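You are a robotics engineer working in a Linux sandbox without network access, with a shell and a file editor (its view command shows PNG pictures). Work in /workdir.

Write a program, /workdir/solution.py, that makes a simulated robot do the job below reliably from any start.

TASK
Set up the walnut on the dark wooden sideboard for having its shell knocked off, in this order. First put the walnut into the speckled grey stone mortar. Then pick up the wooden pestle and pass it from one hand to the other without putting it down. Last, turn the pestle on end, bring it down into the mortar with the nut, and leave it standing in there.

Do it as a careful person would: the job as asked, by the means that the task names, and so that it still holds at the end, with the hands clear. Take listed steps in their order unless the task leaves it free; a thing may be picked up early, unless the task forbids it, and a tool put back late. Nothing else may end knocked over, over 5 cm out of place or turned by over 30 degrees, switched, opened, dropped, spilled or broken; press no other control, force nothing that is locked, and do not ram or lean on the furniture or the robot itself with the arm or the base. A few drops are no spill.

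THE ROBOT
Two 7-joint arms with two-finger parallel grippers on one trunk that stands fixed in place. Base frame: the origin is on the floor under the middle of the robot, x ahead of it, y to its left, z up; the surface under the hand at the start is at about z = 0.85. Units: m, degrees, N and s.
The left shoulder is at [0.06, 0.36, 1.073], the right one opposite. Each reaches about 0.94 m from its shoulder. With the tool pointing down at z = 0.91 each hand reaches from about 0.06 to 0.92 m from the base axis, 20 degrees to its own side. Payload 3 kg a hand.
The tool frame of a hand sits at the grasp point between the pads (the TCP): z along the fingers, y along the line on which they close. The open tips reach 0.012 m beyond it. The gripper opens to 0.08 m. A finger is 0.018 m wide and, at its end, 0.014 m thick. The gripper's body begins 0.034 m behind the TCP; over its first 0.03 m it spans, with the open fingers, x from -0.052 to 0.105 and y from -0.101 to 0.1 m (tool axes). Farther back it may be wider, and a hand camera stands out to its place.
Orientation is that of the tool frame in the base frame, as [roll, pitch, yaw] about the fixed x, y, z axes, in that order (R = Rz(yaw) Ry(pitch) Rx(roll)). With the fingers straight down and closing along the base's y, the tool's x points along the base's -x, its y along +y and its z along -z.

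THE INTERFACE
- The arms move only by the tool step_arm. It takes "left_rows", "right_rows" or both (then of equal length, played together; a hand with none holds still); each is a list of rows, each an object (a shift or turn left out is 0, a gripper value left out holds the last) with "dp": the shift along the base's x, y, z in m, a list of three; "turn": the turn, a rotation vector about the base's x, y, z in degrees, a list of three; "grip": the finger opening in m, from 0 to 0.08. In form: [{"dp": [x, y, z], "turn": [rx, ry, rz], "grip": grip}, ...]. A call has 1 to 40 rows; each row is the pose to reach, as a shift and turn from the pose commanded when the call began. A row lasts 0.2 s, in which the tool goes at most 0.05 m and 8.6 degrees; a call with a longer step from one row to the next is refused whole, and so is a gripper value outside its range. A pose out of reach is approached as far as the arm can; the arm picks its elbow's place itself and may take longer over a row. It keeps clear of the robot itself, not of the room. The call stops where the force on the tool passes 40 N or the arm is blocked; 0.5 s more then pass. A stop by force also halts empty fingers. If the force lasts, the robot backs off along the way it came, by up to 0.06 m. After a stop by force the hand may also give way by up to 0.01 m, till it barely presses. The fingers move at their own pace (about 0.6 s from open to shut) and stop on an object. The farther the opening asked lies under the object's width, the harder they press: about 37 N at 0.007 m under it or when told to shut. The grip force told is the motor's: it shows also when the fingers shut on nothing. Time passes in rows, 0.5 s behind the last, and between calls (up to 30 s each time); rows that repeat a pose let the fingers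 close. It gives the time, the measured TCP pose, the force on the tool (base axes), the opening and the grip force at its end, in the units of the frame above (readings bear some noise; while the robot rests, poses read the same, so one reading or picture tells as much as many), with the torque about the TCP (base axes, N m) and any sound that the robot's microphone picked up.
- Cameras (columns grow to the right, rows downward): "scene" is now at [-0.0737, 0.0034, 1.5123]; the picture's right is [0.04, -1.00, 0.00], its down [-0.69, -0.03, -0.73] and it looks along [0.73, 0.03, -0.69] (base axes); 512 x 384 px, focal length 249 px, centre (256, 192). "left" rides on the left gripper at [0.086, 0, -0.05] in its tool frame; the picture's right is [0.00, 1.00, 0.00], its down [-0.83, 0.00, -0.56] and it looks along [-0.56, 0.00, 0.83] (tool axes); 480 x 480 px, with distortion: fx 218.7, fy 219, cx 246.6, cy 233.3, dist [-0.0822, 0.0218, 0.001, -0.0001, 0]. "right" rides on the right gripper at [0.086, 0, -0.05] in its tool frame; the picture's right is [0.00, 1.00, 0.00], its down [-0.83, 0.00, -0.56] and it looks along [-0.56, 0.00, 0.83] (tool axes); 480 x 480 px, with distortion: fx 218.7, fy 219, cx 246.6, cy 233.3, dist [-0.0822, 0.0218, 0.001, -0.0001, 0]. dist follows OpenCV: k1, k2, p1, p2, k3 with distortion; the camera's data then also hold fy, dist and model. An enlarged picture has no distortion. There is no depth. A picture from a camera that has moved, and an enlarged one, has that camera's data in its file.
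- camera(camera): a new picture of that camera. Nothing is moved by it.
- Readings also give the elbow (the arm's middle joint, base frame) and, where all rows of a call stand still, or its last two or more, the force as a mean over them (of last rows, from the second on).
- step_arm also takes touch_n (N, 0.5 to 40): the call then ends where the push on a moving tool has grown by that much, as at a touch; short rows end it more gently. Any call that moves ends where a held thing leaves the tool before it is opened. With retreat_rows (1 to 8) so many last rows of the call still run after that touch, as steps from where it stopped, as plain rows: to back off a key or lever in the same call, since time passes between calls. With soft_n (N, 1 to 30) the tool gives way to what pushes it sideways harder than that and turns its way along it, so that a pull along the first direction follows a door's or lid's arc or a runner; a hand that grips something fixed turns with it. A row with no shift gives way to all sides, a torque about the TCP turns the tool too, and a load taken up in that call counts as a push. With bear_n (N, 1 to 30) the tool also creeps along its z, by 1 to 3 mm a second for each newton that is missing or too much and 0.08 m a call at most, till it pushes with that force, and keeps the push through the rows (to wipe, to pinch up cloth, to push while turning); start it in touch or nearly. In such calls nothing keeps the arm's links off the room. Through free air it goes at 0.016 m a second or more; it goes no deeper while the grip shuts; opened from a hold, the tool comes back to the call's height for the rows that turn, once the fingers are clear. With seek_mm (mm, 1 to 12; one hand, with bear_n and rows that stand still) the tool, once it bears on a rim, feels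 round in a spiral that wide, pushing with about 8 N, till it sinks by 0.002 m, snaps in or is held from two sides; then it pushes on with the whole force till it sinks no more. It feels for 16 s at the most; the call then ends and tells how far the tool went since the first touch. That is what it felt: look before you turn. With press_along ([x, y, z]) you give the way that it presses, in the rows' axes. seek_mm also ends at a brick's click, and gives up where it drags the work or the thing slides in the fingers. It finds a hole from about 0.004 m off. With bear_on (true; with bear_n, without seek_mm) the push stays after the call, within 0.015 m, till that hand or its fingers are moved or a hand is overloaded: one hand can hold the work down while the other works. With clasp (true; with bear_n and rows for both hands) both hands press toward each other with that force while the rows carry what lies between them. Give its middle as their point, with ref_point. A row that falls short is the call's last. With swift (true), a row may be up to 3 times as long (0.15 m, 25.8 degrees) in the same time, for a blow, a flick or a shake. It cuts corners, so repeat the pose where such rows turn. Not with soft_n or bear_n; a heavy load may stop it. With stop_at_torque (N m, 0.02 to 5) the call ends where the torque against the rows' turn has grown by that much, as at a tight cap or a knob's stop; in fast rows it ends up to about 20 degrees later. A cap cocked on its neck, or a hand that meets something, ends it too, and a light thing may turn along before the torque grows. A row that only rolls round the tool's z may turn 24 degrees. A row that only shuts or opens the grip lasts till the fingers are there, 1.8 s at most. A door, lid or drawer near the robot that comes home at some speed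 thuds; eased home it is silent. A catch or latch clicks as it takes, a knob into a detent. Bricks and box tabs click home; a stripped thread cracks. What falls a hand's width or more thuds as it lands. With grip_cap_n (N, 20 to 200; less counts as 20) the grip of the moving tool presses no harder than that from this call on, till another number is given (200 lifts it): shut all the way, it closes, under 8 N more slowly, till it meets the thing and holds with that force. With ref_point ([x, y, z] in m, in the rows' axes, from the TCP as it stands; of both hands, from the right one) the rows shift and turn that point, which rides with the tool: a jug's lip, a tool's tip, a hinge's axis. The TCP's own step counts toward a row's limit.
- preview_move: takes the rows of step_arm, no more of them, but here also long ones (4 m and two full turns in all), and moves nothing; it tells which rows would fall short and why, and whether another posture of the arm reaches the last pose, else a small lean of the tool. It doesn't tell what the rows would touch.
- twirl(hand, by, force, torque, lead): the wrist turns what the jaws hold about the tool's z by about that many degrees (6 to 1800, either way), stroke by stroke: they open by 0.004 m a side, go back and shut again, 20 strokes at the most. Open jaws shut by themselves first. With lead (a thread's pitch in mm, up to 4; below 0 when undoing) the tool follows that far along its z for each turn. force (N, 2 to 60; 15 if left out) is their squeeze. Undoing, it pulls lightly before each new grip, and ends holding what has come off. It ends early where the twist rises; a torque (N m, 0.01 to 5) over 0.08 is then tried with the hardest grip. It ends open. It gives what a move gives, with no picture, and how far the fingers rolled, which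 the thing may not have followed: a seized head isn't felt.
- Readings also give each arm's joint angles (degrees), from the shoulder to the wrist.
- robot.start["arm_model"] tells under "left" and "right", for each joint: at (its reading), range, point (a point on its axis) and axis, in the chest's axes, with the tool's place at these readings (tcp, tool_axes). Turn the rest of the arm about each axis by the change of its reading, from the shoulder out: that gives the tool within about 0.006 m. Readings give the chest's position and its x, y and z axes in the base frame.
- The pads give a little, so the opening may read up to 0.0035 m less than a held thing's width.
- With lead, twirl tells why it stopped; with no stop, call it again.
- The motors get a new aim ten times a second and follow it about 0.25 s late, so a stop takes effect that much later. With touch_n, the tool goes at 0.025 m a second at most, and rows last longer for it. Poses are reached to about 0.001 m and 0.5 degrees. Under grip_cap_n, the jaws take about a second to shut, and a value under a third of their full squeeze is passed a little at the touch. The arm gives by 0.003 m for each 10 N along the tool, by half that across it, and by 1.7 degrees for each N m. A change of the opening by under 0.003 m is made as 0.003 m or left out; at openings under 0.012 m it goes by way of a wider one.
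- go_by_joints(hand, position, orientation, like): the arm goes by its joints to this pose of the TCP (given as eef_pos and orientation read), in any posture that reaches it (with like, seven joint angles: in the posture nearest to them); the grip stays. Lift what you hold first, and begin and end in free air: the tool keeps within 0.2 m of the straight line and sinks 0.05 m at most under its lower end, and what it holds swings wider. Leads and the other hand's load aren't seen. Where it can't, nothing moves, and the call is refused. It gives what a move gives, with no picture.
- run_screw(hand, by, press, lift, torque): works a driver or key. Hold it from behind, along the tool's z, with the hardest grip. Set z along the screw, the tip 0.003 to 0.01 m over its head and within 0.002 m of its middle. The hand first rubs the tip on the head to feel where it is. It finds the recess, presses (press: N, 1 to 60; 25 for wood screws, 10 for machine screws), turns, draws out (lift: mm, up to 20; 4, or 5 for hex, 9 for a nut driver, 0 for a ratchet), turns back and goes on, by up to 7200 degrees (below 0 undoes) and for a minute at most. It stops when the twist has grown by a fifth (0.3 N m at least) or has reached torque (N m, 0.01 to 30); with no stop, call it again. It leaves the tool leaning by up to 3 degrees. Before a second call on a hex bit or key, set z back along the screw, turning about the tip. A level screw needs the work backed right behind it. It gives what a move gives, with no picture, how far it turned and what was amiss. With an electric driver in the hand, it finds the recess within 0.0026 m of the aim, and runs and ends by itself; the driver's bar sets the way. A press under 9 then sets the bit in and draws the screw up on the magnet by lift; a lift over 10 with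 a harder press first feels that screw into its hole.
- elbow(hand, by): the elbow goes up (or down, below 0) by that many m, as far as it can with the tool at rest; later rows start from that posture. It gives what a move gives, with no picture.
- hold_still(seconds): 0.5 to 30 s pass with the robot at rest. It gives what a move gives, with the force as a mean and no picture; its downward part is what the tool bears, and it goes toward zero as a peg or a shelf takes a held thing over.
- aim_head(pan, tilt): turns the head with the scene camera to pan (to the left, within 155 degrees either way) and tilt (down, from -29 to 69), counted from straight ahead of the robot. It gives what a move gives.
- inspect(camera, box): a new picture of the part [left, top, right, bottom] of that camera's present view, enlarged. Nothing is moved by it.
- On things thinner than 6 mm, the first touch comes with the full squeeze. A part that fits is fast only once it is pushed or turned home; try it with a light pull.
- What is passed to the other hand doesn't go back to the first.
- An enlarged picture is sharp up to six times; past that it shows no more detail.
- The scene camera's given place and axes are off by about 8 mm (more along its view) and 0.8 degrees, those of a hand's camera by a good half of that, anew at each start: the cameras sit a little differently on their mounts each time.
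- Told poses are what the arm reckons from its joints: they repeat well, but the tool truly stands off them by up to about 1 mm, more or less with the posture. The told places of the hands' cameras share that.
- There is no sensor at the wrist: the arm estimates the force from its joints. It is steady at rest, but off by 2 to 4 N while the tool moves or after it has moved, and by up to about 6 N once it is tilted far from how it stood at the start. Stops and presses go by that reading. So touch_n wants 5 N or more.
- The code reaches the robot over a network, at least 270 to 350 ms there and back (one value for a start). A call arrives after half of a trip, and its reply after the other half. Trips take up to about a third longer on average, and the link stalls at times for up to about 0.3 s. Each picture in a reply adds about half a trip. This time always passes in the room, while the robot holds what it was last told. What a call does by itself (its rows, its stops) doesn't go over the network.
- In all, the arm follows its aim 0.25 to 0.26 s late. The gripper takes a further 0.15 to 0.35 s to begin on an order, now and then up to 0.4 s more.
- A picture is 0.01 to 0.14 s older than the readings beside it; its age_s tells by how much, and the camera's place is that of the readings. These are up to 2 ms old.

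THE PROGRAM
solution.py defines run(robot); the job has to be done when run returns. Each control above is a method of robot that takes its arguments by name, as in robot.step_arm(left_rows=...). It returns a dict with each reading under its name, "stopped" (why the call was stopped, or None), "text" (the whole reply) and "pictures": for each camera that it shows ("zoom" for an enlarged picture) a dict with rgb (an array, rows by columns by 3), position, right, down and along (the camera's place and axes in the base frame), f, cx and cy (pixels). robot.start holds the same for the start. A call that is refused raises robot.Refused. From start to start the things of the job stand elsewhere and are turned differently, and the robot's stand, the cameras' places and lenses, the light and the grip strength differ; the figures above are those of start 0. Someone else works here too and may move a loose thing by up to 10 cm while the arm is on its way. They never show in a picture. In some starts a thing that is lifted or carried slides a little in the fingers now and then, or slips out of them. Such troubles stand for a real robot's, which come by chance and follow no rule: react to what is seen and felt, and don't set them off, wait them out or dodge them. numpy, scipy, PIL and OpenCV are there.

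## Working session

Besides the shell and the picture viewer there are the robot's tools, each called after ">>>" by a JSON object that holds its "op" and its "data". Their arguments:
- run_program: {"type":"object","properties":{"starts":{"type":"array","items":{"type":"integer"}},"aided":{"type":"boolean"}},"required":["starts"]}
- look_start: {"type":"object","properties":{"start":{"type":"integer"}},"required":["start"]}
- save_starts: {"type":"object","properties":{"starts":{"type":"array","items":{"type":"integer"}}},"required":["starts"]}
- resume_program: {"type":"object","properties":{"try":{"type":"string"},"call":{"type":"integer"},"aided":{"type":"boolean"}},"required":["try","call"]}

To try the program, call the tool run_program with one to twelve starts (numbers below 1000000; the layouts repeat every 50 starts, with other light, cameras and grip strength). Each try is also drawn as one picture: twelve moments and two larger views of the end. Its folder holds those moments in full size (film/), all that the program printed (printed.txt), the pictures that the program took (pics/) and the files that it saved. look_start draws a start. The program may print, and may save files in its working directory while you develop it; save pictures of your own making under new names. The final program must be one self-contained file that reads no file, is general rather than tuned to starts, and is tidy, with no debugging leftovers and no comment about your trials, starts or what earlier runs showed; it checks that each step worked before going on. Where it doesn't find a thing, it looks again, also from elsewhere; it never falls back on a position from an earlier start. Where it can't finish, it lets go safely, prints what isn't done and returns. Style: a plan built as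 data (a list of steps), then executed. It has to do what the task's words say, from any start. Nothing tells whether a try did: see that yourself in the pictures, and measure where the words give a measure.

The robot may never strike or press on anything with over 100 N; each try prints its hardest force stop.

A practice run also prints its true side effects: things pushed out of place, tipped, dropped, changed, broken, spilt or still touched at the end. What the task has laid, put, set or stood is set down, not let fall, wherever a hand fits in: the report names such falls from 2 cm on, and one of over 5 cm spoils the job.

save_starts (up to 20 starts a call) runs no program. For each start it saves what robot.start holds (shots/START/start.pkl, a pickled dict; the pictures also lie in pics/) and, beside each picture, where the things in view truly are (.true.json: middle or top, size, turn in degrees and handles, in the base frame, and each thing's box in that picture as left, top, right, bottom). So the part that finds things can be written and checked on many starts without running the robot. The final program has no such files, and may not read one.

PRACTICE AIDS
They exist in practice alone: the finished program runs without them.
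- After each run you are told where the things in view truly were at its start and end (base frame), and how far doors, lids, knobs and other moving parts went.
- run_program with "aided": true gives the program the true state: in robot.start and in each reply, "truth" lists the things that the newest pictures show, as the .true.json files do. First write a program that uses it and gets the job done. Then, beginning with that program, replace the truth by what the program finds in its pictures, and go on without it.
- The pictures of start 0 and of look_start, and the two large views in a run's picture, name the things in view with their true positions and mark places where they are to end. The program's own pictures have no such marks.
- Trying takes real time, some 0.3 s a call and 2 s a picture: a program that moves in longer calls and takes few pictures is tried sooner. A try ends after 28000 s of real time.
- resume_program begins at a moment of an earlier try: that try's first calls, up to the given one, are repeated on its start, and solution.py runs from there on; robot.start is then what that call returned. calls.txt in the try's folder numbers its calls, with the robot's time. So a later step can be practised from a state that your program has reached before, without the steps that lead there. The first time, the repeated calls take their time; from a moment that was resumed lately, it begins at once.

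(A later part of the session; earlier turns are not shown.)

```bash
cd /workdir && cat build.sh && cat p1_geo.py p2a.py
```

```text
#!/bin/sh
cd /workdir
cat p1_geo.py p2a.py p2b.py p3_plan.py p4_hand.py p5_job.py > sol.py
if [ "$1" = final ]; then cp sol.py solution.py; else cat sol.py dev_tail.py $1 > solution.py; fi
python3 -m pyflakes sol.py 2>/dev/null; python3 -c "import solution" && wc -l sol.py
"""Walnut into the mortar, pestle from hand to hand, pestle stood in the mortar.

The job is the list PLAN at the end of this file. Things are found with the two
hand cameras, and every move is first played through on a model of the arm and
of the room. Lengths are in metres, angles in degrees, places in the base frame.
"""
from collections import namedtuple
from functools import lru_cache
from itertools import product

import cv2
import numpy as np
from scipy import ndimage
from scipy.spatial.distance import cdist
from scipy.spatial.transform import Rotation

# ------------------------------------------------------------------ shapes

X, Y, Z = np.eye(3)
CIRCLE = np.array([(np.cos(a), np.sin(a), 0) for a in np.radians(np.arange(0, 360, 15))])
TOP = 0.85                      # height of the sideboard's top
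TOP_DEPTH = 0.48                # from its back edge to its front edge
TOP_FREE = 0.67                 # from the record player to its right end
RIM, FLOOR = TOP + 0.09, TOP + 0.024    # heights of the mortar's rim and floor
RIM_INNER, RIM_OUTER = 0.05, 0.065

# Outlines as (place along the axis, radius); a pestle's axis points to its head.
PROFILE = {
    "walnut": [(-0.016 * np.cos(a), 0.0168 * np.sin(a)) for a in np.linspace(0, np.pi, 13)],
    "pestle": [(-0.074, 0), (-0.074, 0.0085), (-0.0655, 0.0128), (-0.043, 0.0102), (0.006, 0.0122),
               (0.049, 0.018), (0.063, 0.018), (0.074, 0.0105), (0.074, 0)],
    "mortar": [(-0.045, 0), (-0.045, 0.041), (-0.025, 0.0484), (-0.002, 0.0625), (0.045, 0.065), (0.045, 0)],
    "tin": [(0.012, 0), (0.012, 0.043), (0.015, 0.043), (0.015, 0)],
    "block": [(-0.005, 0), (-0.005, 0.027), (0.022, 0.027), (0.022, 0)],
}
MIDDLE = {"walnut": TOP + 0.0155, "pestle": TOP + 0.016, "mortar": TOP + 0.045,
          "tin": TOP + 0.015, "block": TOP + 0.022}

# ---------------------------------------------------------------- geometry

Thing = namedtuple("Thing", "centre axis")
Pose = namedtuple("Pose", "p R")


def unit(v):
    v = np.asarray(v, float)
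    return v / np.maximum(np.linalg.norm(v, axis=-1, keepdims=True), 1e-12)


def length(v):
    return np.linalg.norm(v, axis=-1)


def flat(v):
    return np.asarray(v, float) * [1, 1, 0]


def at_height(point, z):
    return flat(point) + z * Z


def turn(axis, angle):
    return Rotation.from_rotvec(unit(axis) * angle, degrees=True).as_matrix()


def turn_between(first, second):
    """Rotation vector that takes one orientation to the other."""
    return Rotation.from_matrix(second @ first.T).as_rotvec(degrees=True)


def angle_between(a, b):
    return float(np.degrees(np.arccos(np.clip(unit(a) @ unit(b), -1, 1))))


def swing(a, b):
    """Smallest rotation that takes direction a to direction b."""
    return turn(np.cross(a, b), angle_between(a, b))


def frame(z, x):
    """Orientation with this z axis and its x axis as near to x as can be."""
    z = unit(z)
    x = unit(x - z * (x @ z))
    return np.stack([x, np.cross(z, x), z], axis=1)


def to_base(pose, thing):
    return Thing(pose.p + pose.R @ thing.centre, pose.R @ thing.axis)


def to_tool(pose, thing):
    return Thing((thing.centre - pose.p) @ pose.R, thing.axis @ pose.R)


def apart(first, second):
    """How far a thing's ends have gone, at most."""
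    return length(first.centre - second.centre) + 0.07 * length(first.axis - second.axis)


def shifted(pose, shift):
    return Pose(pose.p + shift, pose.R)


def backed(pose, distance):
    """The pose drawn back along the fingers."""
    return shifted(pose, -distance * pose.R[:, 2])


def radius_at(name, along):
    """A thing's radius at this place along its axis."""
    return np.interp(along, *np.transpose(PROFILE[name][1:-1]))


def beads(thing, half, count=7):
    """Points along a thing's axis."""
    return thing.centre + np.linspace(-half, half, count)[:, None] * thing.axis


def hand_boxes(opening):
    """The gripper as boxes (low corner, high corner) in its tool frame; fingers first."""
    half = opening / 2
    boxes = []
    for width, inner, outer, back, tip in ((0.009, 0, 0.014, -0.006, 0.012),
                                           (0.01, 0.009, 0.021, -0.016, -0.006),
                                           (0.0105, 0.012, 0.026, -0.034, -0.016)):
        boxes.append([(-width, half + inner, back), (width, half + outer, tip)])
        boxes.append([(-width, -half - outer, back), (width, -half - inner, tip)])
    boxes += [[(-0.021, -0.102, -0.07), (0.021, 0.102, -0.034)],
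              [(-0.026, -0.104, -0.125), (0.026, 0.102, -0.07)],
              [(-0.052, -0.017, -0.082), (-0.02, 0.017, -0.044)],
              [(0.02, -0.008, -0.098), (0.075, 0.008, -0.066)],
              [(0.07, -0.015, -0.083), (0.106, 0.015, -0.047)]]
    return np.array(boxes)


class Board:
    """The sideboard's top: x runs from its back edge into the wall, y along it to the left."""

    def __init__(self, origin, toward_wall):
        self.origin = origin
        self.axes = frame(Z, toward_wall)

    def local(self, points):
        return (points - self.origin) @ self.axes

    def place(self, x, y, z=TOP):
        return self.origin + np.stack(np.broadcast_arrays(x, y, z), axis=-1) @ self.axes.T

    def inset(self, points, wall=0):
        """How far points lie within the free top, whose corner by the record player is the origin."""
        x, y, _ = np.moveaxis(self.local(points), -1, 0)
        return np.minimum.reduce([wall - x, x + TOP_DEPTH, -y, y + TOP_FREE])


# ---------------------------------------------------------------- pictures

def sample(image, pixels, outside=0.0):
    """Values of a one-channel image at (column, row) positions."""
    return ndimage.map_coordinates(image, [pixels[..., 1], pixels[..., 0]], order=1, cval=outside)


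def fill(mask, pixels):
    """Paint the convex hull of the pixel positions into the mask."""
    hull = cv2.convexHull(np.round(np.clip(pixels, -9000, 9000) * 16).astype(np.int32).reshape(-1, 2))
    cv2.fillConvexPoly(mask, hull, 1, shift=4)


class View:
    """A hand camera's picture with its geometry and the pose of the hand that took it."""

    def __init__(self, picture, pose, opening, mount_error):
        self.rgb = cv2.GaussianBlur(np.asarray(picture["rgb"], np.float32), (0, 0), 0.8) + 4
        self.shape = self.rgb.shape[:2]
        self.pose, self.opening = pose, opening
        self.position = np.array(picture["position"]) + pose.R @ mount_error[:3]
        told = np.array([picture["right"], picture["down"], picture["along"]]).T
        self.axes = turn(told[:, 2], mount_error[3]) @ told
        self.focal = np.array([picture["f"], picture.get("fy", picture["f"])])
        self.middle = np.array([picture["cx"], picture["cy"]]) - 0.5
        self.radial = np.array(picture.get("dist", (0, 0)))[:2]
        self.covered = np.zeros(self.shape, np.uint8)       # by what the hand carries

    def _distortion(self, xy):
        r2 = np.minimum((xy ** 2).sum(-1, keepdims=True), 9)
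        return 1 + self.radial[0] * r2 + self.radial[1] * r2 ** 2

    def project(self, points):
        local = (points - self.position) @ self.axes
        xy = local[..., :2] / np.maximum(local[..., 2:], 1e-3)
        return self.middle + self.focal * xy * self._distortion(xy)

    def on_level(self, pixels, z):
        """Where the rays through these pixels meet a height."""
        seen = xy = (pixels - self.middle) / self.focal
        for _ in range(6):
            xy = seen / self._distortion(xy)
        rays = np.concatenate([xy, np.ones_like(xy[..., :1])], axis=-1) @ self.axes.T
        return self.position + rays * (z - self.position[2]) / np.minimum(rays[..., 2:], -1e-3)

    def scale(self, point):
        """Pixels a metre at this point."""
        return self.focal[0] / max((point - self.position) @ self.axes[:, 2], 0.02)

    def shows(self, points):
        """Which points lie in the picture and not behind the hand or its load."""
        pixels = self.project(points)
        inside = ((pixels > 3) & (pixels < np.array(self.shape[::-1]) - 4)).all(-1)
        eye = (self.position - self.pose.p) @ self.pose.R
        rays = ((points - self.position) @ self.pose.R)[..., None, None, :] + 1e-9
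        crossings = (hand_boxes(self.opening)[:7] + [[-0.0008], [0.0008]] - eye) / rays
        enter, leave = crossings.min(-2).max(-1), crossings.max(-2).min(-1)
        behind = ((enter < np.minimum(leave, 0.97)) & (leave > 0)).any(-1)
        return inside & ~behind & (sample(self.covered, pixels) == 0)

    def balance(self, top_points):
        """Colour maps that don't depend on the light, with the dark wood at these points as reference."""
        pixels = self.project(top_points[self.shows(top_points)]).astype(int)
        wood = self.rgb[pixels[:, 1], pixels[:, 0]] if len(pixels) > 20 else self.rgb.reshape(-1, 3)
        red, green, blue = np.moveaxis(self.rgb / np.median(wood, axis=0) * [1.5, 1, 0.72], 2, 0)
        self.bright = green
        self.pale = (0.3 - (red - blue) / (red + blue)) / 0.14
        self.grey = np.clip(self.pale, 0, 1)
        self.tan = np.maximum(green - 1.15 * blue, 0)
        self.yellow = (blue < 0.475 * green) & (self.tan > 0.8)


def strongest_fall(image, pixels, normals, reach):
    """Along each normal: how far away the image falls most steeply, and by how much."""
    reach = int(np.ceil(reach))
    steps = np.arange(-reach - 4, reach + 5)
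    profiles = sample(image, pixels[:, None] + steps[:, None] * normals[:, None], np.nan)
    falls = np.nan_to_num(ndimage.correlate1d(profiles, [0.2, 0.4, 0.4, 0, -0.4, -0.4, -0.2], axis=1))
    best = np.argmax((falls * (1 - 0.4 * (steps / reach) ** 2))[:, 4:-4], axis=1) + 4
    before, peak, after = (falls[np.arange(len(best)), best + k] for k in (-1, 0, 1))
    fraction = 0.5 * (after - before) / np.maximum(2 * peak - before - after, 1e-9)
    return steps[best] + np.clip(fraction, -1, 1), peak


def robust_step(slopes, misses, weights, spread):
    """Least-squares change of the parameters, in which far-off misses count little."""
    step, trust = np.zeros(slopes.shape[1]), np.ones(len(misses))
    for _ in range(6):
        weighted = slopes.T * (weights * trust)
        step = np.linalg.solve(weighted @ slopes + 0.05 * np.eye(len(step)), weighted @ misses)
        trust = 1 / (1 + ((misses - slopes @ step) / spread) ** 2) ** 2
    return step


def pad_edges(opening):
    """Points on the outline of the dark finger pads with their ways along it and outward (tool frame)."""
    half, rows = opening / 2, []
    for side, t in product((-1, 1), np.linspace(0.15, 0.85, 8)):
        across = side * (half + 0.002 + 0.0065 * t)
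        rows += [[(0.00875, across, 0.0097), Y, Z],
                 [(-0.00875, across, -0.0056), Y, -X],
                 [(0.00875, side * (half + 0.0093), -0.005 + 0.014 * t), Z, side * Y]]
    return np.moveaxis(np.array(rows), 1, 0)


def find_mount_error(picture, pose, opening):
    """Shift (tool frame) and roll of a hand camera from its told place, and how well the pads fit it."""
    points, along, outward = pad_edges(opening) @ pose.R.T
    points = points + pose.p
    view = View(picture, pose, opening, np.zeros(4))
    dark = -np.log(view.rgb.mean(2))
    sideways, depths = np.arange(-0.014, 0.0141, 0.0007), np.arange(-0.024, 0.0241, 0.002)
    shifts = np.array(list(product(sideways, sideways, depths))) @ view.axes.T
    inside, outside = (sample(dark, view.project(points + step * outward - shifts[:, None]))
                       for step in (-0.001, 0.001))
    error = np.append(shifts[np.argmax(np.clip(inside - outside, -0.5, 0.5).mean(1))] @ pose.R, 0)
    nudges = np.diag([0.001, 0.001, 0.001, 0.5])
    for _ in range(3):
        view = View(picture, pose, opening, error)
        pixels = view.project(points)
        tangents = unit(view.project(points + 0.001 * along) - pixels)
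        normals = view.project(points + 0.001 * outward) - pixels
        normals = unit(normals - tangents * (normals * tangents).sum(1, keepdims=True))
        misses, falls = strongest_fall(dark, pixels, normals, 4)
        slopes = np.stack([((View(picture, pose, opening, error + nudge).project(points) - pixels) * normals).sum(1)
                           for nudge in nudges], axis=1)
        error = error + nudges @ robust_step(slopes, misses, np.clip(falls / 0.4, 0, 1), 2.5)
    return error, np.mean((np.abs(misses) < 2) & (falls > 0.2))
```

```bash
cd /workdir && cat p2b.py
```

```text
# ---------------------------------------------------------- finding things

def surface(name, thing, spacing=0.004, around=48):
    """Grid of points on a thing: along its outline by round its axis."""
    corners = np.array(PROFILE[name], float)
    rings = np.concatenate([np.linspace(a, b, int(length(b - a) / spacing) + 1, endpoint=False)
                            for a, b in zip(corners, corners[1:])] + [corners[-1:]])
    axes = frame(thing.axis, X if abs(thing.axis[0]) < 0.7 else Y)
    angles = np.linspace(0, 2 * np.pi, around + 1)[:, None]
    circle = np.cos(angles) * axes[:, 0] + np.sin(angles) * axes[:, 1]
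    return thing.centre + rings[:, :1, None] * thing.axis + rings[:, 1:, None] * circle


def silhouette(view, name, thing):
    mask = np.zeros(view.shape, np.uint8)
    pixels = view.project(surface(name, thing, spacing=1, around=24))
    for i in range(len(pixels) - 1):
        fill(mask, pixels[i:i + 2])
    return mask


def outline(view, name, thing):
    """Visible points on the thing that form its outline, and the outward normals in the picture."""
    points = surface(name, thing)
    pixels = view.project(points)
    a, b = pixels[1:, 1:] - pixels[:-1, :-1], pixels[1:, :-1] - pixels[:-1, 1:]
    facing = a[..., 0] * b[..., 1] > a[..., 1] * b[..., 0]
    i, j = np.nonzero(facing != np.roll(facing, 1, axis=1))
    k, m = np.nonzero(facing[1:] != facing[:-1])
    first = np.concatenate([points[i, j], points[k + 1, m]])
    second = np.concatenate([points[i + 1, j], points[k + 1, m + 1]])
    middles = (first + second) / 2
    normals = unit(view.project(second) - view.project(first))[:, ::-1] * [1, -1]
    mask = silhouette(view, name, thing).astype(float)
    fall = sum(side * sample(mask, view.project(middles) - 2.5 * side * normals) for side in (1, -1))
    keep = (np.abs(fall) > 0.7) & view.shows(middles)
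    return middles[keep], (normals * np.sign(fall)[:, None])[keep]


def slides(*directions):
    return [(0.001 * unit(d), np.zeros(3)) for d in directions]


def turns(*axes):
    return [(np.zeros(3), 0.015 * unit(a)) for a in axes]


def resting(name):
    """The ways in which a thing can move while it rests on the top."""
    return slides(X, Y) + (turns(Z) if name == "pestle" else [])


def fit(views, name, thing, freedoms, reach=0.008, board=None, images=None):
    """Move a thing's outline onto the edges in the views; gives the thing and the share that matches.

    With a board, only the outline that stands against its top counts. The thing is
    brighter than what surrounds it in the images.
    """
    images = images or [v.grey if name == "mortar" else np.log(v.tan + 0.15) for v in views]
    shifts, spins = np.moveaxis(np.array(freedoms), 1, 0)
    for share in (1, 0.8, 0.5, 0.3, 0.2, 0):
        slopes, misses, falls, spreads = [], [], [], []
        for view, image in zip(views, images):
            points, normals = outline(view, name, thing)
            if board is not None:
                keep = board.local(view.on_level(view.project(points), TOP))[:, 0] < -0.012
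                points, normals = points[keep], normals[keep]
            pixels = view.project(points)
            span = max(3, share * reach * view.scale(thing.centre))
            miss, fall = strongest_fall(image, pixels, normals, span)
            moved = points + shifts[:, None] + np.cross(spins[:, None], points - thing.centre)
            slopes.append(((view.project(moved) - pixels) * normals).sum(-1).T)
            misses.append(miss)
            falls.append(fall)
            spreads.append(np.full(len(miss), max(2.5, 0.5 * span)))
        slopes, misses, falls, spreads = map(np.concatenate, (slopes, misses, falls, spreads))
        if len(misses) < 12:
            return thing, 0.0
        step = robust_step(slopes, misses, np.clip(falls / 0.4, 0, 1), spreads)
        thing = Thing(thing.centre + step @ shifts, Rotation.from_rotvec(step @ spins).apply(thing.axis))
    leeway = max(2.0, 0.0018 * views[0].scale(thing.centre))
    return thing, float(np.mean((np.abs(misses - slopes @ step) < leeway) & (falls > 0.15)))


def better(*finds):
    return max(finds, key=lambda find: find[1])


def find_board(views):
    """The sideboard, from the line where its top meets the wall and from the record player's tone arm."""
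    along, angles, places = np.arange(-0.15, 0.3, 0.005), np.arange(-14, 14.1, 0.25), np.arange(0.6, 1.05, 0.002)
    x = places[:, None] - np.tan(np.radians(angles))[:, None, None] * along
    edge = np.stack(np.broadcast_arrays(x, along, TOP), axis=-1)
    score = 0
    for view in views:
        wall = view.grey * np.clip(view.bright / 1.5, 0, 1)
        beyond, before = (sample(wall, view.project(edge + step * X), np.nan) for step in (0.009, -0.009))
        score = score + np.nan_to_num(beyond - before).mean(-1) / len(views)
    i, j = np.unravel_index(np.argmax(score), score.shape)
    if score[i, j] < 0.15:
        return None
    board = Board(places[j] * X, turn(Z, angles[i]) @ X)

    along = np.arange(0.1, 0.75, 0.002)
    rod = board.place(np.arange(-0.37, -0.21, 0.005), along[:, None], TOP + 0.119)
    score = 0
    for view in views:
        white = view.grey * np.clip(view.bright / 2, 0, 1)
        right, on, left = (sample(white, view.project(rod + step * Y), np.nan) for step in (-0.018, 0, 0.018))
        score = np.maximum(score, np.nan_to_num(on - np.maximum(left, right)).mean(-1))
    if score.max() < 0.2:
        return None
    return Board(board.place(0, along[np.argmax(score)] - 0.05, 0), board.axes[:, 0])


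def find_mortar(view, board):
    """The mortar is where grey speckles fill its shape and end round it; gives it and a quality."""
    shade = np.log(view.bright)
    speckles = cv2.medianBlur(np.abs(shade - cv2.GaussianBlur(shade, (0, 0), 3)).astype(np.float32), 5)
    stone = view.grey * np.clip((cv2.blur(speckles, (5, 5)) - 0.035) / 0.035, 0, 1)
    places = board.place(np.arange(-TOP_DEPTH + 0.03, -0.055, 0.008)[:, None],
                         np.arange(-TOP_FREE + 0.02, -0.04, 0.008), MIDDLE["mortar"]).reshape(-1, 1, 3)
    body = np.concatenate([radius * CIRCLE[::2] + z * Z for radius, z in
                           ((0.037, -0.035), (0.055, 0.005), (0.058, 0.045), (0.03, 0.045))])
    seen = view.shows(places + body)
    within, beyond = (sample(stone, view.project(places + size * body)) * seen for size in (1, 1.7))
    score = (within - 0.5 * beyond).sum(1) / np.maximum(seen.sum(1), 0.6 * len(body))
    best = None, 0.0
    for _ in range(3):
        if score.max() > 0.4:
            guess = Thing(places[np.argmax(score), 0], Z)
            mortar, edges = fit([view], "mortar", guess, resting("mortar"), 0.012, board)
            best = better(best, (mortar, edges * min(1, score.max() / 0.6)))
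            score[length(places[:, 0] - guess.centre) < 0.025] = 0
    return best


def blobs(view, board, mask):
    """Patches of the mask that lie on the sideboard in full view, each as a mask and its pixels."""
    square = np.ones((3, 3), np.uint8)
    mask = cv2.morphologyEx(mask.astype(np.uint8), cv2.MORPH_CLOSE, square)
    mask = cv2.morphologyEx(ndimage.binary_fill_holes(mask).astype(np.uint8), cv2.MORPH_OPEN, square)
    count, labels, stats, middles = cv2.connectedComponentsWithStats(mask)
    for label in range(1, count):
        if stats[label, cv2.CC_STAT_AREA] >= 25 and board.inset(view.on_level(middles[label], MIDDLE["pestle"])) > -0.03:
            patch = labels == label
            fringe = patch & ~ndimage.binary_erosion(patch)
            if view.shows(view.on_level(np.argwhere(fringe)[:, ::-1], TOP)).mean() > 0.96:
                yield patch, np.argwhere(patch)[:, ::-1].astype(float)


def overlap(a, b):
    return np.logical_and(a, b).sum() / max(np.logical_or(a, b).sum(), 1)


def match_blob(view, name, mask, pixels):
    """Best place of a lying thing to explain a patch, and how well the two overlap."""
    level = MIDDLE[name] + (0 if name == "pestle" else np.mean(PROFILE[name], axis=0)[0])
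    spots = view.on_level(pixels, level)
    guesses = [Thing(at_height(view.on_level(pixels.mean(0), level), MIDDLE[name]), Z)]
    if name == "pestle":
        axis = np.linalg.eigh(np.cov(spots.T))[1][:, -1]
        along = (spots - spots.mean(0)) @ axis
        centre = spots.mean(0) + axis * (along.min() + along.max()) / 2
        guesses = [Thing(centre, unit(side * axis + 0.045 * Z)) for side in (1, -1)]
    best = None, 0.0
    for thing in guesses:
        if overlap(silhouette(view, name, thing), mask) > 0.35:
            thing, edges = fit([view], name, thing, resting(name))
            match = overlap(silhouette(view, name, thing), mask) * (0.6 + 0.4 * edges)
            best = better(best, (thing, match))
    return best


def find_things(view, board, wanted):
    """Those of the wanted things that this view shows well on the sideboard: name -> (thing, quality)."""
    found = {}
    taken = np.zeros(view.shape, np.uint8)
    mortar, quality = find_mortar(view, board)
    if quality > 0.6:
        found["mortar"] = mortar, quality
        taken |= silhouette(view, "mortar", mortar)
    for names, masks in ((["tin"], [view.yellow, view.tan > 0.8]),
                         (["pestle", "block", "walnut"], [view.tan > level for level in (0.2, 0.29, 0.38, 0.48)])):
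        options = [(name, mask, *match_blob(view, name, mask, pixels))
                   for whole in masks for mask, pixels in blobs(view, board, whole & (taken == 0))
                   for name in names if name in wanted]
        for name, mask, thing, match in sorted(options, key=lambda option: -option[3]):
            if match > (0.62 if name in ("walnut", "pestle") else 0.5) and name not in found and taken[mask].mean() < 0.3:
                found[name] = thing, match
                taken |= cv2.dilate(silhouette(view, name, thing), np.ones((5, 5), np.uint8))
    return found


def coloured_in_mortar(view, mortar):
    """Mask of what is not grey within the mortar's opening."""
    opening = np.zeros(view.shape, np.uint8)
    fill(opening, view.project(at_height(mortar.centre, RIM) + 0.048 * CIRCLE))
    return (cv2.blur(view.grey, (3, 3)) < 0.3) & (opening > view.covered)


def find_nut_in_mortar(views, mortar):
    """The walnut as a coloured disc on the mortar's floor, or None."""
    view, steps = views[-1], np.arange(-0.028, 0.029, 0.002)
    places = np.array([at_height(mortar.centre, FLOOR) + (x, y, 0.0155)
                       for x, y in product(steps, steps) if np.hypot(x, y) < 0.028])
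    disc = np.concatenate([r * CIRCLE for r in (0.005, 0.01, 0.014)]) @ frame(places[0] - view.position, X).T
    score = sample(coloured_in_mortar(view, mortar).astype(float), view.project(places[:, None] + disc)).mean(1)
    if score.max() < 0.4:
        return None
    guess = Thing(places[score > score.max() - 0.02].mean(0), Z)
    nut, quality = fit([view], "walnut", guess, resting("walnut"), 0.005, images=[-view.pale])
    return nut if quality > 0.4 else None


def find_pestle_in_mortar(views, mortar):
    """The pestle with its head on the mortar's floor, upright or leaning on the rim; or None."""
    floor = at_height(mortar.centre, FLOOR)
    masks = [coloured_in_mortar(view, mortar) | (view.tan > 0.3) for view in views]

    def match(thing):
        inner = [silhouette(view, "pestle", thing) for view in views]
        outer = [cv2.dilate(shape, np.ones((9, 9), np.uint8)) > shape for shape in inner]
        return sum(2 * mask[shape > 0].sum() - int(shape.sum()) - mask[fringe].sum()
                   for mask, shape, fringe in zip(masks, inner, outer))
    guesses = []
    for way, (aside, lean) in product(CIRCLE, ((0.007, 0), (0.017, 0), (0.018, 19), (0.005, 28), (-0.015, 40))):
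        up = turn(np.cross(Z, way), lean) @ Z
        guesses.append(Thing(floor + aside * way + 0.075 * up, -up))
    fits = [fit(views, "pestle", guess, slides(X, Y) + turns(X, Y)) for guess in sorted(guesses, key=match)[-4:]]
    return better((None, 0.4), *fits)[0]


def find_held_pestle(views, pose, hold):
    """The pestle in a hand, where it may have slid along the pads or swung between them; or None.

    One view doesn't tell how deep it lies between the fingers.
    """
    fits = []
    for angle in (0, -8, 8, -18, 18, -30, 30):
        guess = to_base(Pose(pose.p, pose.R @ turn(Y, angle)), hold)
        ways = pose.R.T if len(views) > 1 else (guess.axis, pose.R[:, 1])
        pivots = [(np.cross(spin, guess.centre - pose.p), spin)
                  for _, spin in turns(pose.R[:, 1], np.cross(pose.R[:, 1], guess.axis))]
        pestle, quality = fit(views, "pestle", guess, slides(*ways) + pivots)
        if length(np.cross(pestle.centre - pose.p, pestle.axis)) < 0.016:
            fits.append((pestle, quality - abs(angle) / 500))
    return better((None, 0.3), *fits)[0]
```

```bash
cd /workdir && cat p3_plan.py p4_hand.py
```

```text
# ------------------------------------------------- models of arm and room

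Posture = namedtuple("Posture", "angles tool points axes")
Balls = namedtuple("Balls", "centres radii")

# What stands fixed, as boxes in the sideboard's frame.
FIXTURES = np.array([[(0.005, -2, 0), (1, 2, 3)],                       # wall
                     [(-0.02, -2, 0), (1, 0.01 - TOP_FREE, 3)],         # door frame
                     [(-0.21, -2, TOP + 0.66), (1, 2, 3)],              # shelf
                     [(-0.11, -2, TOP + 0.54), (1, 2, 3)],              # its brackets
                     [(-0.475, 0, 0), (-0.117, 0.42, TOP + 0.11)],      # record player
                     [(-0.42, 0.025, 0), (-0.14, 0.4, TOP + 0.135)],    # its tone arm and platter
                     [(-0.022, -0.08, 0), (1, -0.02, TOP + 0.145)]])    # its plug and lead
# Half length and radius of a cylinder round each loose thing.
BULK = {"walnut": (0.016, 0.018), "pestle": (0.074, 0.018), "mortar": (0.045, RIM_OUTER),
        "tin": (0.015, 0.045), "block": (0.023, 0.034)}


class Arm:
    """An arm's joints. Like the robot, it follows poses with as little joint motion as it can."""

    def __init__(self, model, chest, inward):
        self.rest, self.limits = np.array(model["at"]), np.array(model["range"])
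        self.limits[0], self.limits[2] = (-100, 110), (-80, 80)     # keeps the elbow up
        self.limits[3, 0] = 34                                      # and short of straight
        self.points = chest.p + np.array(model["point"]) @ chest.R.T
        self.axes = unit(model["axis"]) @ chest.R.T
        self.crosses = np.cross(np.eye(3), self.axes[:, None])
        self.tool = Pose(chest.p + chest.R @ model["tcp"], chest.R @ np.array(model["tool_axes"]).T)
        self.inward = inward

    def posture(self, angles):
        change = np.radians(angles - self.rest)[:, None, None]
        spins = np.eye(3) + np.sin(change) * self.crosses + (1 - np.cos(change)) * (self.crosses @ self.crosses)
        rotation, shift, points, axes = np.eye(3), np.zeros(3), [], []
        for point, axis, spin in zip(self.points, self.axes, spins):
            points.append(rotation @ point + shift)
            axes.append(rotation @ axis)
            rotation = rotation @ spin
            shift = points[-1] - rotation @ point
        tool = Pose(rotation @ self.tool.p + shift, rotation @ self.tool.R)
        return Posture(angles, tool, np.array(points), np.array(axes))

    def leeway(self, posture):
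        """Degrees from the nearest joint limit."""
        return min((posture.angles - self.limits[:, 0]).min(), (self.limits[:, 1] - posture.angles).min())

    def follow(self, posture, poses):
        """The postures along these poses, or None if the arm can't get through."""
        postures, least = [], min(2, self.leeway(posture) - 1)
        for pose in poses:
            for _ in range(8):
                twist = 0.5 * np.cross(posture.tool.R.T, pose.R.T).sum(0)
                miss = np.concatenate([pose.p - posture.tool.p, 0.3 * twist])
                if length(miss) < 0.0004:
                    break
                rates = np.vstack([np.cross(posture.axes, posture.tool.p - posture.points).T, 0.3 * posture.axes.T])
                step = rates.T @ np.linalg.solve(rates @ rates.T + 5e-5 * np.eye(6), miss)
                posture = self.posture(posture.angles + np.degrees(step))
            if length(miss) >= 0.0004 or self.leeway(posture) < least:
                return None
            postures.append(posture)
        return postures

    def links(self, posture):
        """Balls that cover elbow, forearm and wrist."""
        elbow, wrist = posture.points[3:5]
        back = posture.axes[4] * np.sign(posture.axes[4] @ (elbow - wrist))
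        forearm = np.array([(0.38, 0, 0.07), (0.3, 0, 0.065), (0.22, 0, 0.065), (0.14, 0.06, 0.05),
                            (0.07, 0.08, 0.05), (0, 0.075, 0.062), (0, 0, 0.058)])
        flange = np.array([(0, 0, -0.15, 0.05), (0, 0, -0.2, 0.05), (0, 0, -0.25, 0.055),
                           (0.04, 0.06, -0.13, 0.033), (0.04, -0.06, -0.13, 0.033)])
        return Balls(np.vstack([elbow, wrist + forearm[:, :2] @ [back, self.inward * posture.axes[5]],
                                posture.tool.p + flange[:, :3] @ posture.tool.R.T]),
                     np.concatenate([[0.09], forearm[:, 2], flange[:, 3]]))


@lru_cache(maxsize=64)
def hand_points(opening):
    """Points along all edges of the gripper (tool frame)."""
    edges = []
    for box, corner, axis in product(hand_boxes(opening), product((0, 1), repeat=3), range(3)):
        if corner[axis] == 0:
            start, span = box[corner, range(3)], (box[1] - box[0]) * np.eye(3)[axis]
            edges.append(np.linspace(start, start + span, int(length(span) / 0.012) + 2))
    return np.unique(np.concatenate(edges).round(5), axis=0)


def box_distance(points, boxes):
    gaps = np.maximum(boxes[:, 0] - points[:, None], points[:, None] - boxes[:, 1])
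    return (length(np.maximum(gaps, 0)) + np.minimum(gaps.max(-1), 0)).min(-1)


def over_top(points):
    """The top's height is known well, so the space over it counts ten times as much as other space."""
    return 10 * (points[:, 2].min() - TOP - 0.001)


class Room:
    """The sideboard, and where the loose things on it were last seen."""

    def __init__(self):
        self.board = None
        self.things = {}

    def distance(self, points, without=()):
        """From points to the nearest obstacle other than the sideboard's top."""
        nearest = box_distance(self.board.local(points), FIXTURES) if self.board else np.ones(len(points))
        for name, thing in self.things.items():
            if name not in without:
                along = (points - thing.centre) @ thing.axis
                across = length(points - thing.centre - along[:, None] * thing.axis)
                gaps = np.stack([np.abs(along), across], axis=-1) - BULK[name]
                if name == "mortar":
                    gaps[:, 1] = np.maximum(across - radius_at(name, along), RIM_INNER - across)
                nearest = np.minimum(nearest, length(np.maximum(gaps, 0)) + np.minimum(gaps.max(-1), 0))
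        return nearest

    def top_points(self):
        """Points spread over the free top; before it is found, over the space in front of the robot."""
        if self.board is None:
            return np.array(list(product(np.arange(0.45, 0.76, 0.02), np.arange(-0.15, 0.26, 0.02), [TOP])))
        return self.board.place(np.arange(0.02 - TOP_DEPTH, -0.01, 0.02)[:, None],
                                np.arange(0.02 - TOP_FREE, -0.01, 0.02)).reshape(-1, 3)

    def in_mortar(self, name):
        if name == "mortar" or not {name, "mortar"} <= set(self.things):
            return False
        return length(flat(self.things[name].centre - self.things["mortar"].centre)) < RIM_INNER

    def lean(self):
        """How far from upright the pestle is; 90 if it isn't in the mortar."""
        return angle_between(self.things["pestle"].axis, -Z) if self.in_mortar("pestle") else 90


# ------------------------------------------------------------ planning moves

def path(start, goal, step=0.035, long_way=False):
    """Poses at even steps to the goal; the roll about the fingers may go the long way round."""
    tilt = swing(start.R[:, 2], goal.R[:, 2])
    roll = turn_between(tilt @ start.R, goal.R) @ goal.R[:, 2]
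    roll -= 360 * np.sign(roll) * long_way
    tilt = turn_between(np.eye(3), tilt)
    count = int(max(length(goal.p - start.p), 0.006 * np.hypot(length(tilt), roll)) / step) + 1
    shares = np.arange(1, count + 1)[:, None] / count
    tilts, rolls = (Rotation.from_rotvec(shares * whole, degrees=True).as_matrix() for whole in (tilt, roll * Z))
    return [Pose(*pair) for pair in zip(start.p + shares * (goal.p - start.p), tilts @ start.R @ rolls)]


def routes(start, goal, step):
    """Ways to the goal: the straight one, then ever higher ones, then those that keep nearer to the robot.

    A way that is lower than the goal climbs to it only near its end.
    """
    for long_way in (False, True):
        if start.p[2] > TOP + 0.04:
            yield path(start, goal, step, long_way)
        for back, height in product((0, 0.06, 0.15), TOP + np.array([0.045, 0.085, 0.135, 0.19, 0.25, 0.32])):
            depth, level = max(start.p[0], goal.p[0]) - back, max(start.p[2], height)
            up, over = (Pose(np.array([min(end.p[0], depth), end.p[1], max(end.p[2], height)]), end.R)
                        for end in (start, goal))
            if height > min(start.p[2], goal.p[2]) - 0.02:
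                across = [Pose(at_height(p, min(p[2], level)), R) for p, R in path(up, over, step, long_way)]
                climbs = [over.p[2] - 0.6 * max(length(flat(goal.p - pose.p)) - 0.11, 0) for pose in [up] + across]
                across = [Pose(at_height(p, max(p[2], z)), R) for (p, R), z in zip([up] + across, climbs)]
                yield path(start, across[0], 0.6 * step) + across[1:] + path(over, goal, step)


def through(poses, step):
    return [pose for start, goal in zip(poses, poses[1:]) for pose in path(start, goal, step)]


def held(slant, along, depth, aside=0):
    """A thing between the pads (tool frame).

    Its axis slants by so much from the fingers toward the camera; it is gripped at
    this place along its axis, which lies so far beyond the TCP and, till the fingers
    shut, so far aside.
    """
    axis = turn(Y, slant) @ Z
    return Thing(depth * Z + aside * Y - along * axis, axis)


def pose_for(hold, thing, across):
    """The hand's pose that has a held thing at this place, with the fingers closing along `across`.

    Where the thing lies along both fingers as before a rake, `across` is the tool's x instead.
    """
    rotation = frame(thing.axis, across) @ frame(hold.axis, Y if abs(hold.axis[1]) < 0.7 else X).T
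    return Pose(thing.centre - rotation @ hold.centre, rotation)


def around(axis, every):
    """Directions at right angles to an axis, from a level one on."""
    level = np.cross(axis, Z if abs(axis[2]) < 0.9 else X)
    return [turn(axis, angle) @ unit(level) for angle in np.arange(0, 360, every)]


def hover(pose):
    """Where the hand waits before it goes in to a pose: drawn back, and above all loose things."""
    back = backed(pose, 0.1 if pose.p[2] < TOP + 0.05 else 0.07)
    return Pose(at_height(back.p, max(back.p[2], RIM + 0.045)), pose.R)


def facing(place, heading, lean):
    """A pose with the fingers down and leaning toward the heading, and the camera behind them."""
    return Pose(np.array(place), turn(Z, heading) @ turn(Y, -lean) @ frame(-Z, -X))


def reach_into(mortar, rotation, opening):
    """The lowest pose with the fingers through the middle of the mortar's opening."""
    points = hand_points(opening) @ rotation.T
    middle = -0.032 * flat(rotation[:, 2])
    across = length(flat(points) - middle)
    over_rim = (across > RIM_INNER) & (across < RIM_OUTER + 0.008)
    return Pose(at_height(mortar.centre - middle, RIM + 0.0025 - points[over_rim, 2].min()), rotation)


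def penalty(have, want):
    """Nothing where there is as much as wanted, rising to 1 where there is none."""
    return max(0.0, 1 - have / want) ** 2


# ------------------------------------------------------------------ the hands

class Setback(Exception):
    """A step didn't work out; its text says what was seen or felt."""


# One way to do something: how the thing is held, the hand's roll about it, the poses to go through
# and, once it has been tried on the model, the hand and its last posture.
Option = namedtuple("Option", "cost hold across poses hand posture", defaults=(None, None))


def cheapest(options):
    return min(filter(None, options), key=lambda option: option.cost, default=None)


class Hand:
    """One arm with its gripper and camera: plans its moves, makes them and checks them."""

    def __init__(self, robot, readings, room, side):
        self.robot, self.readings, self.room, self.side = robot, readings, room, side
        self.outward = 1 if side == "left" else -1
        chest = Pose(np.array(readings["chest position"]), np.array(readings["chest axes"]).T)
        self.arm = Arm(readings["arm_model"][side], chest, -self.outward)
        self.rest = facing((0.42, 0.52 * self.outward, TOP + 0.3), 0, 0)
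        self.parked = self.arm.follow(self.posture, path(self.pose, self.rest))[-1]
        self.other = None
        self.load, self.hold = None, None       # what it carries, and how (tool frame)
        self.way_out = []                       # poses that lead back into free air
        self.missed = []                        # poses that it has failed to get to
        self.mount_error, self.mount_quality = np.zeros(4), 0.0

    @property
    def pose(self):
        angles = self.readings[f"{self.side}_orientation"]
        return Pose(np.array(self.readings[f"{self.side}_eef_pos"]),
                    Rotation.from_euler("xyz", angles, degrees=True).as_matrix())

    @property
    def opening(self):
        return float(self.readings[f"{self.side}_opening"])

    @property
    def posture(self):
        return self.arm.posture(np.array(self.readings[f"{self.side}_joint angles"]))

    def clearances(self, postures, opening, without, other):
        """Free space round the arm, the hand and its load in each posture, given the other arm's posture."""
        other_links, other_boxes = self.other.arm.links(other), hand_boxes(self.other.opening)
        for posture in postures:
            links, tool = self.arm.links(posture), posture.tool
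            points = tool.p + hand_points(opening) @ tool.R.T
            centres, radii = np.vstack([links.centres, points]), np.append(links.radii, np.zeros(len(points)))
            if self.load:
                half, radius = BULK[self.load]
                load = beads(to_base(tool, self.hold), half - radius)
                centres, radii = np.vstack([centres, load]), np.append(radii, np.full(len(load), radius))
                points = np.vstack([points, load - 0.006 * Z])
            distances = np.minimum.reduce([self.room.distance(centres, without),
                                           box_distance((centres - other.tool.p) @ other.tool.R, other_boxes),
                                           (cdist(centres, other_links.centres) - other_links.radii).min(-1)])
            yield min((distances - radii).min(), (links.centres[:, 2] - links.radii).min() - TOP, over_top(points))

    def route(self, goal, opening, then=()):
        """A free way to the goal from which the arm can go on through further poses, or None.

        A load is carried low and over the top, so that it comes to no harm if it slips.
        """
        start, best = self.posture, (None, -np.inf)
        for poses in routes(self.pose, goal, 0.035):
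            postures = self.arm.follow(start, poses + through([goal, *then], 0.035))
            if not postures:
                continue
            postures = [start] + postures[:len(poses)]
            places = np.array([posture.tool.p for posture in postures])
            spaces = np.array(list(self.clearances(postures, opening, (), self.other.posture)))
            near_ends = [spaces[end] - 0.003 + 0.1 * length(flat(places - places[end])) for end in (0, -1)]
            spare = (spaces - np.minimum(np.minimum(*near_ends), 0.018 if self.load else 0.03)).min()
            if self.load:
                insets = self.room.board.inset(places, wall=1)
                spare = min(spare, 0.2 * (insets.min() + 0.005 - min(0.1, insets[0], insets[-1])))
            if spare >= 0:
                return poses
            if spaces.min() >= min(0.01, spaces[0] - 0.003, max(spaces[-1] - 0.003, 0.003)):
                best = better(best, (poses, spare))
        return best[0]

    def rehearse(self, option, opening, without, other, least_space=0.006):
        """The option with the cost of its nearness to joint limits and obstacles added; None if it can't be done."""
        first, last = option.poses[0], option.poses[-1]
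        points = last.p + hand_points(opening) @ last.R.T
        if min(self.room.distance(points, without).min(), over_top(points)) < least_space:
            return None
        for long_way in (False, True):
            postures = self.arm.follow(self.posture, path(self.pose, first, 0.12, long_way) + option.poses[1:])
            if postures:
                postures = postures[-len(option.poses):]
                space = min(self.clearances(postures, opening, without, other))
                leeway = min(map(self.arm.leeway, postures))
                motion = np.abs(postures[0].angles - self.posture.angles).max()
                misses = sum(length(pose.p - last.p) < 0.06 and length(turn_between(pose.R, last.R)) < 12
                             for pose in self.missed)
                if space >= least_space:
                    strain = 4 * penalty(space, 0.035) + 2 * penalty(leeway, 20) + motion / 600 + 3 * misses
                    return option._replace(cost=option.cost + strain, hand=self, posture=postures[-1])
        return None

    def choose(self, options, opening, without=(), other=None, routed=False):
        """The cheapest option that can be done, or None. The other arm counts as parked unless given."""
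        best = None
        for option in sorted(options, key=lambda option: option.cost):
            if option.cost >= (best.cost if best else np.inf) - 0.2:
                break
            option = self.rehearse(option, opening, without, other or self.other.parked)
            if cheapest([best, option]) is not best and (
                    not routed or self.route(option.poses[0], opening, option.poses[1:])):
                best = option
        return best

    def _step(self, rows, **limits):
        self.readings.update(self.robot.step_arm(**{f"{self.side}_rows": rows}, **limits))
        self.check_load()
        self.other.check_load()
        return self.readings["stopped"]

    def squeezes(self):
        return self.readings[f"{self.side}_gripper_force"] > 6

    def check_load(self):
        if self.load and not self.squeezes():
            name, self.load = self.load, None
            raise Setback(f"the {name} has left the {self.side} hand")

    def follow(self, poses, opening=None, **limits):
        """Go through the poses; tells whether the robot stopped the hand on the way."""
        grip = {} if opening is None else {"grip": opening}
        while poses:
            start, rows = self.pose, []
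            for pose in poses[:40]:
                twist = turn_between(start.R, pose.R)
                if length(twist) > 140:
                    break
                rows.append({"dp": (pose.p - start.p).tolist(), "turn": twist.tolist(), **grip})
            goal, poses = poses[len(rows) - 1], poses[len(rows):]
            if self._step(rows, **limits):
                return True
            if length(goal.p - self.pose.p) > 0.006 or length(turn_between(goal.R, self.pose.R)) > 2.5:
                self.missed.append(goal)
                raise Setback(f"the {self.side} hand fell short of its goal")
        return False

    def travel(self, goal, opening=None, then=()):
        """Go to a pose through free air."""
        poses = self.route(goal, opening or self.opening, then)
        if poses is None:
            raise Setback(f"the {self.side} hand has no free way")
        if self.follow(poses, opening):
            raise Setback(f"the {self.side} hand was stopped on its way")

    def feel(self, goals, force=10, step=0.005):
        """Go slowly in straight lines; tells whether the hand touched something first."""
        return self.follow(through([self.pose, *goals], step), touch_n=force)

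    def edge_in(self, *goals):
        self.way_out.insert(0, self.pose)
        if self.feel(goals):
            self.missed.append(goals[-1])
            raise Setback(f"the {self.side} hand touched something on its way in")

    def back_out(self):
        goals, self.way_out = self.way_out, []
        if self.follow(through([self.pose, *goals], 0.015)):
            raise Setback(f"the {self.side} hand was stopped on its way out")

    def park(self):
        if length(self.rest.p - self.pose.p) > 0.02:
            self.travel(self.rest)
            if abs(self.posture.angles[2]) > 25:
                self.readings.update(self.robot.elbow(hand=self.side, by=0.1))

    def open(self, opening):
        self.load = None
        self._step([{"grip": opening}])

    def shut_on(self, name, hold):
        """Close the fingers to well under the thing's width, and check that they have it."""
        before, width = self.opening, 2 * radius_at(name, -hold.centre @ hold.axis)
        self._step([{"grip": width - 0.007}])
        if abs(self.opening - width) > 0.0055 or not self.squeezes():
            width = self.opening
            self.open(min(before, 0.08))
            raise Setback(f"the {self.side} fingers shut to {1000 * width:.0f} mm, which is not the {name}")
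        self.load, self.hold = name, Thing(hold.centre * [1, 0, 1], hold.axis)
        self.room.things.pop(name, None)

    def look(self):
        """Take a picture; with the fingers wide open it also shows how the camera sits on its mount."""
        picture = self.robot.camera(camera=self.side)["pictures"][self.side]
        if self.opening > 0.078 and self.mount_quality < 0.95:
            error, quality = find_mount_error(picture, self.pose, 0.08)
            if quality > max(0.5, self.mount_quality):
                self.mount_error, self.mount_quality = error, quality
        view = View(picture, self.pose, self.opening, self.mount_error)
        view.balance(self.room.top_points())
        return view

    def past_load(self, view):
        """The view with what this hand carries masked out."""
        shape = silhouette(view, self.load, to_base(self.pose, self.hold))
        view.covered = cv2.dilate(shape, np.ones((7, 7), np.uint8))
        return view
```

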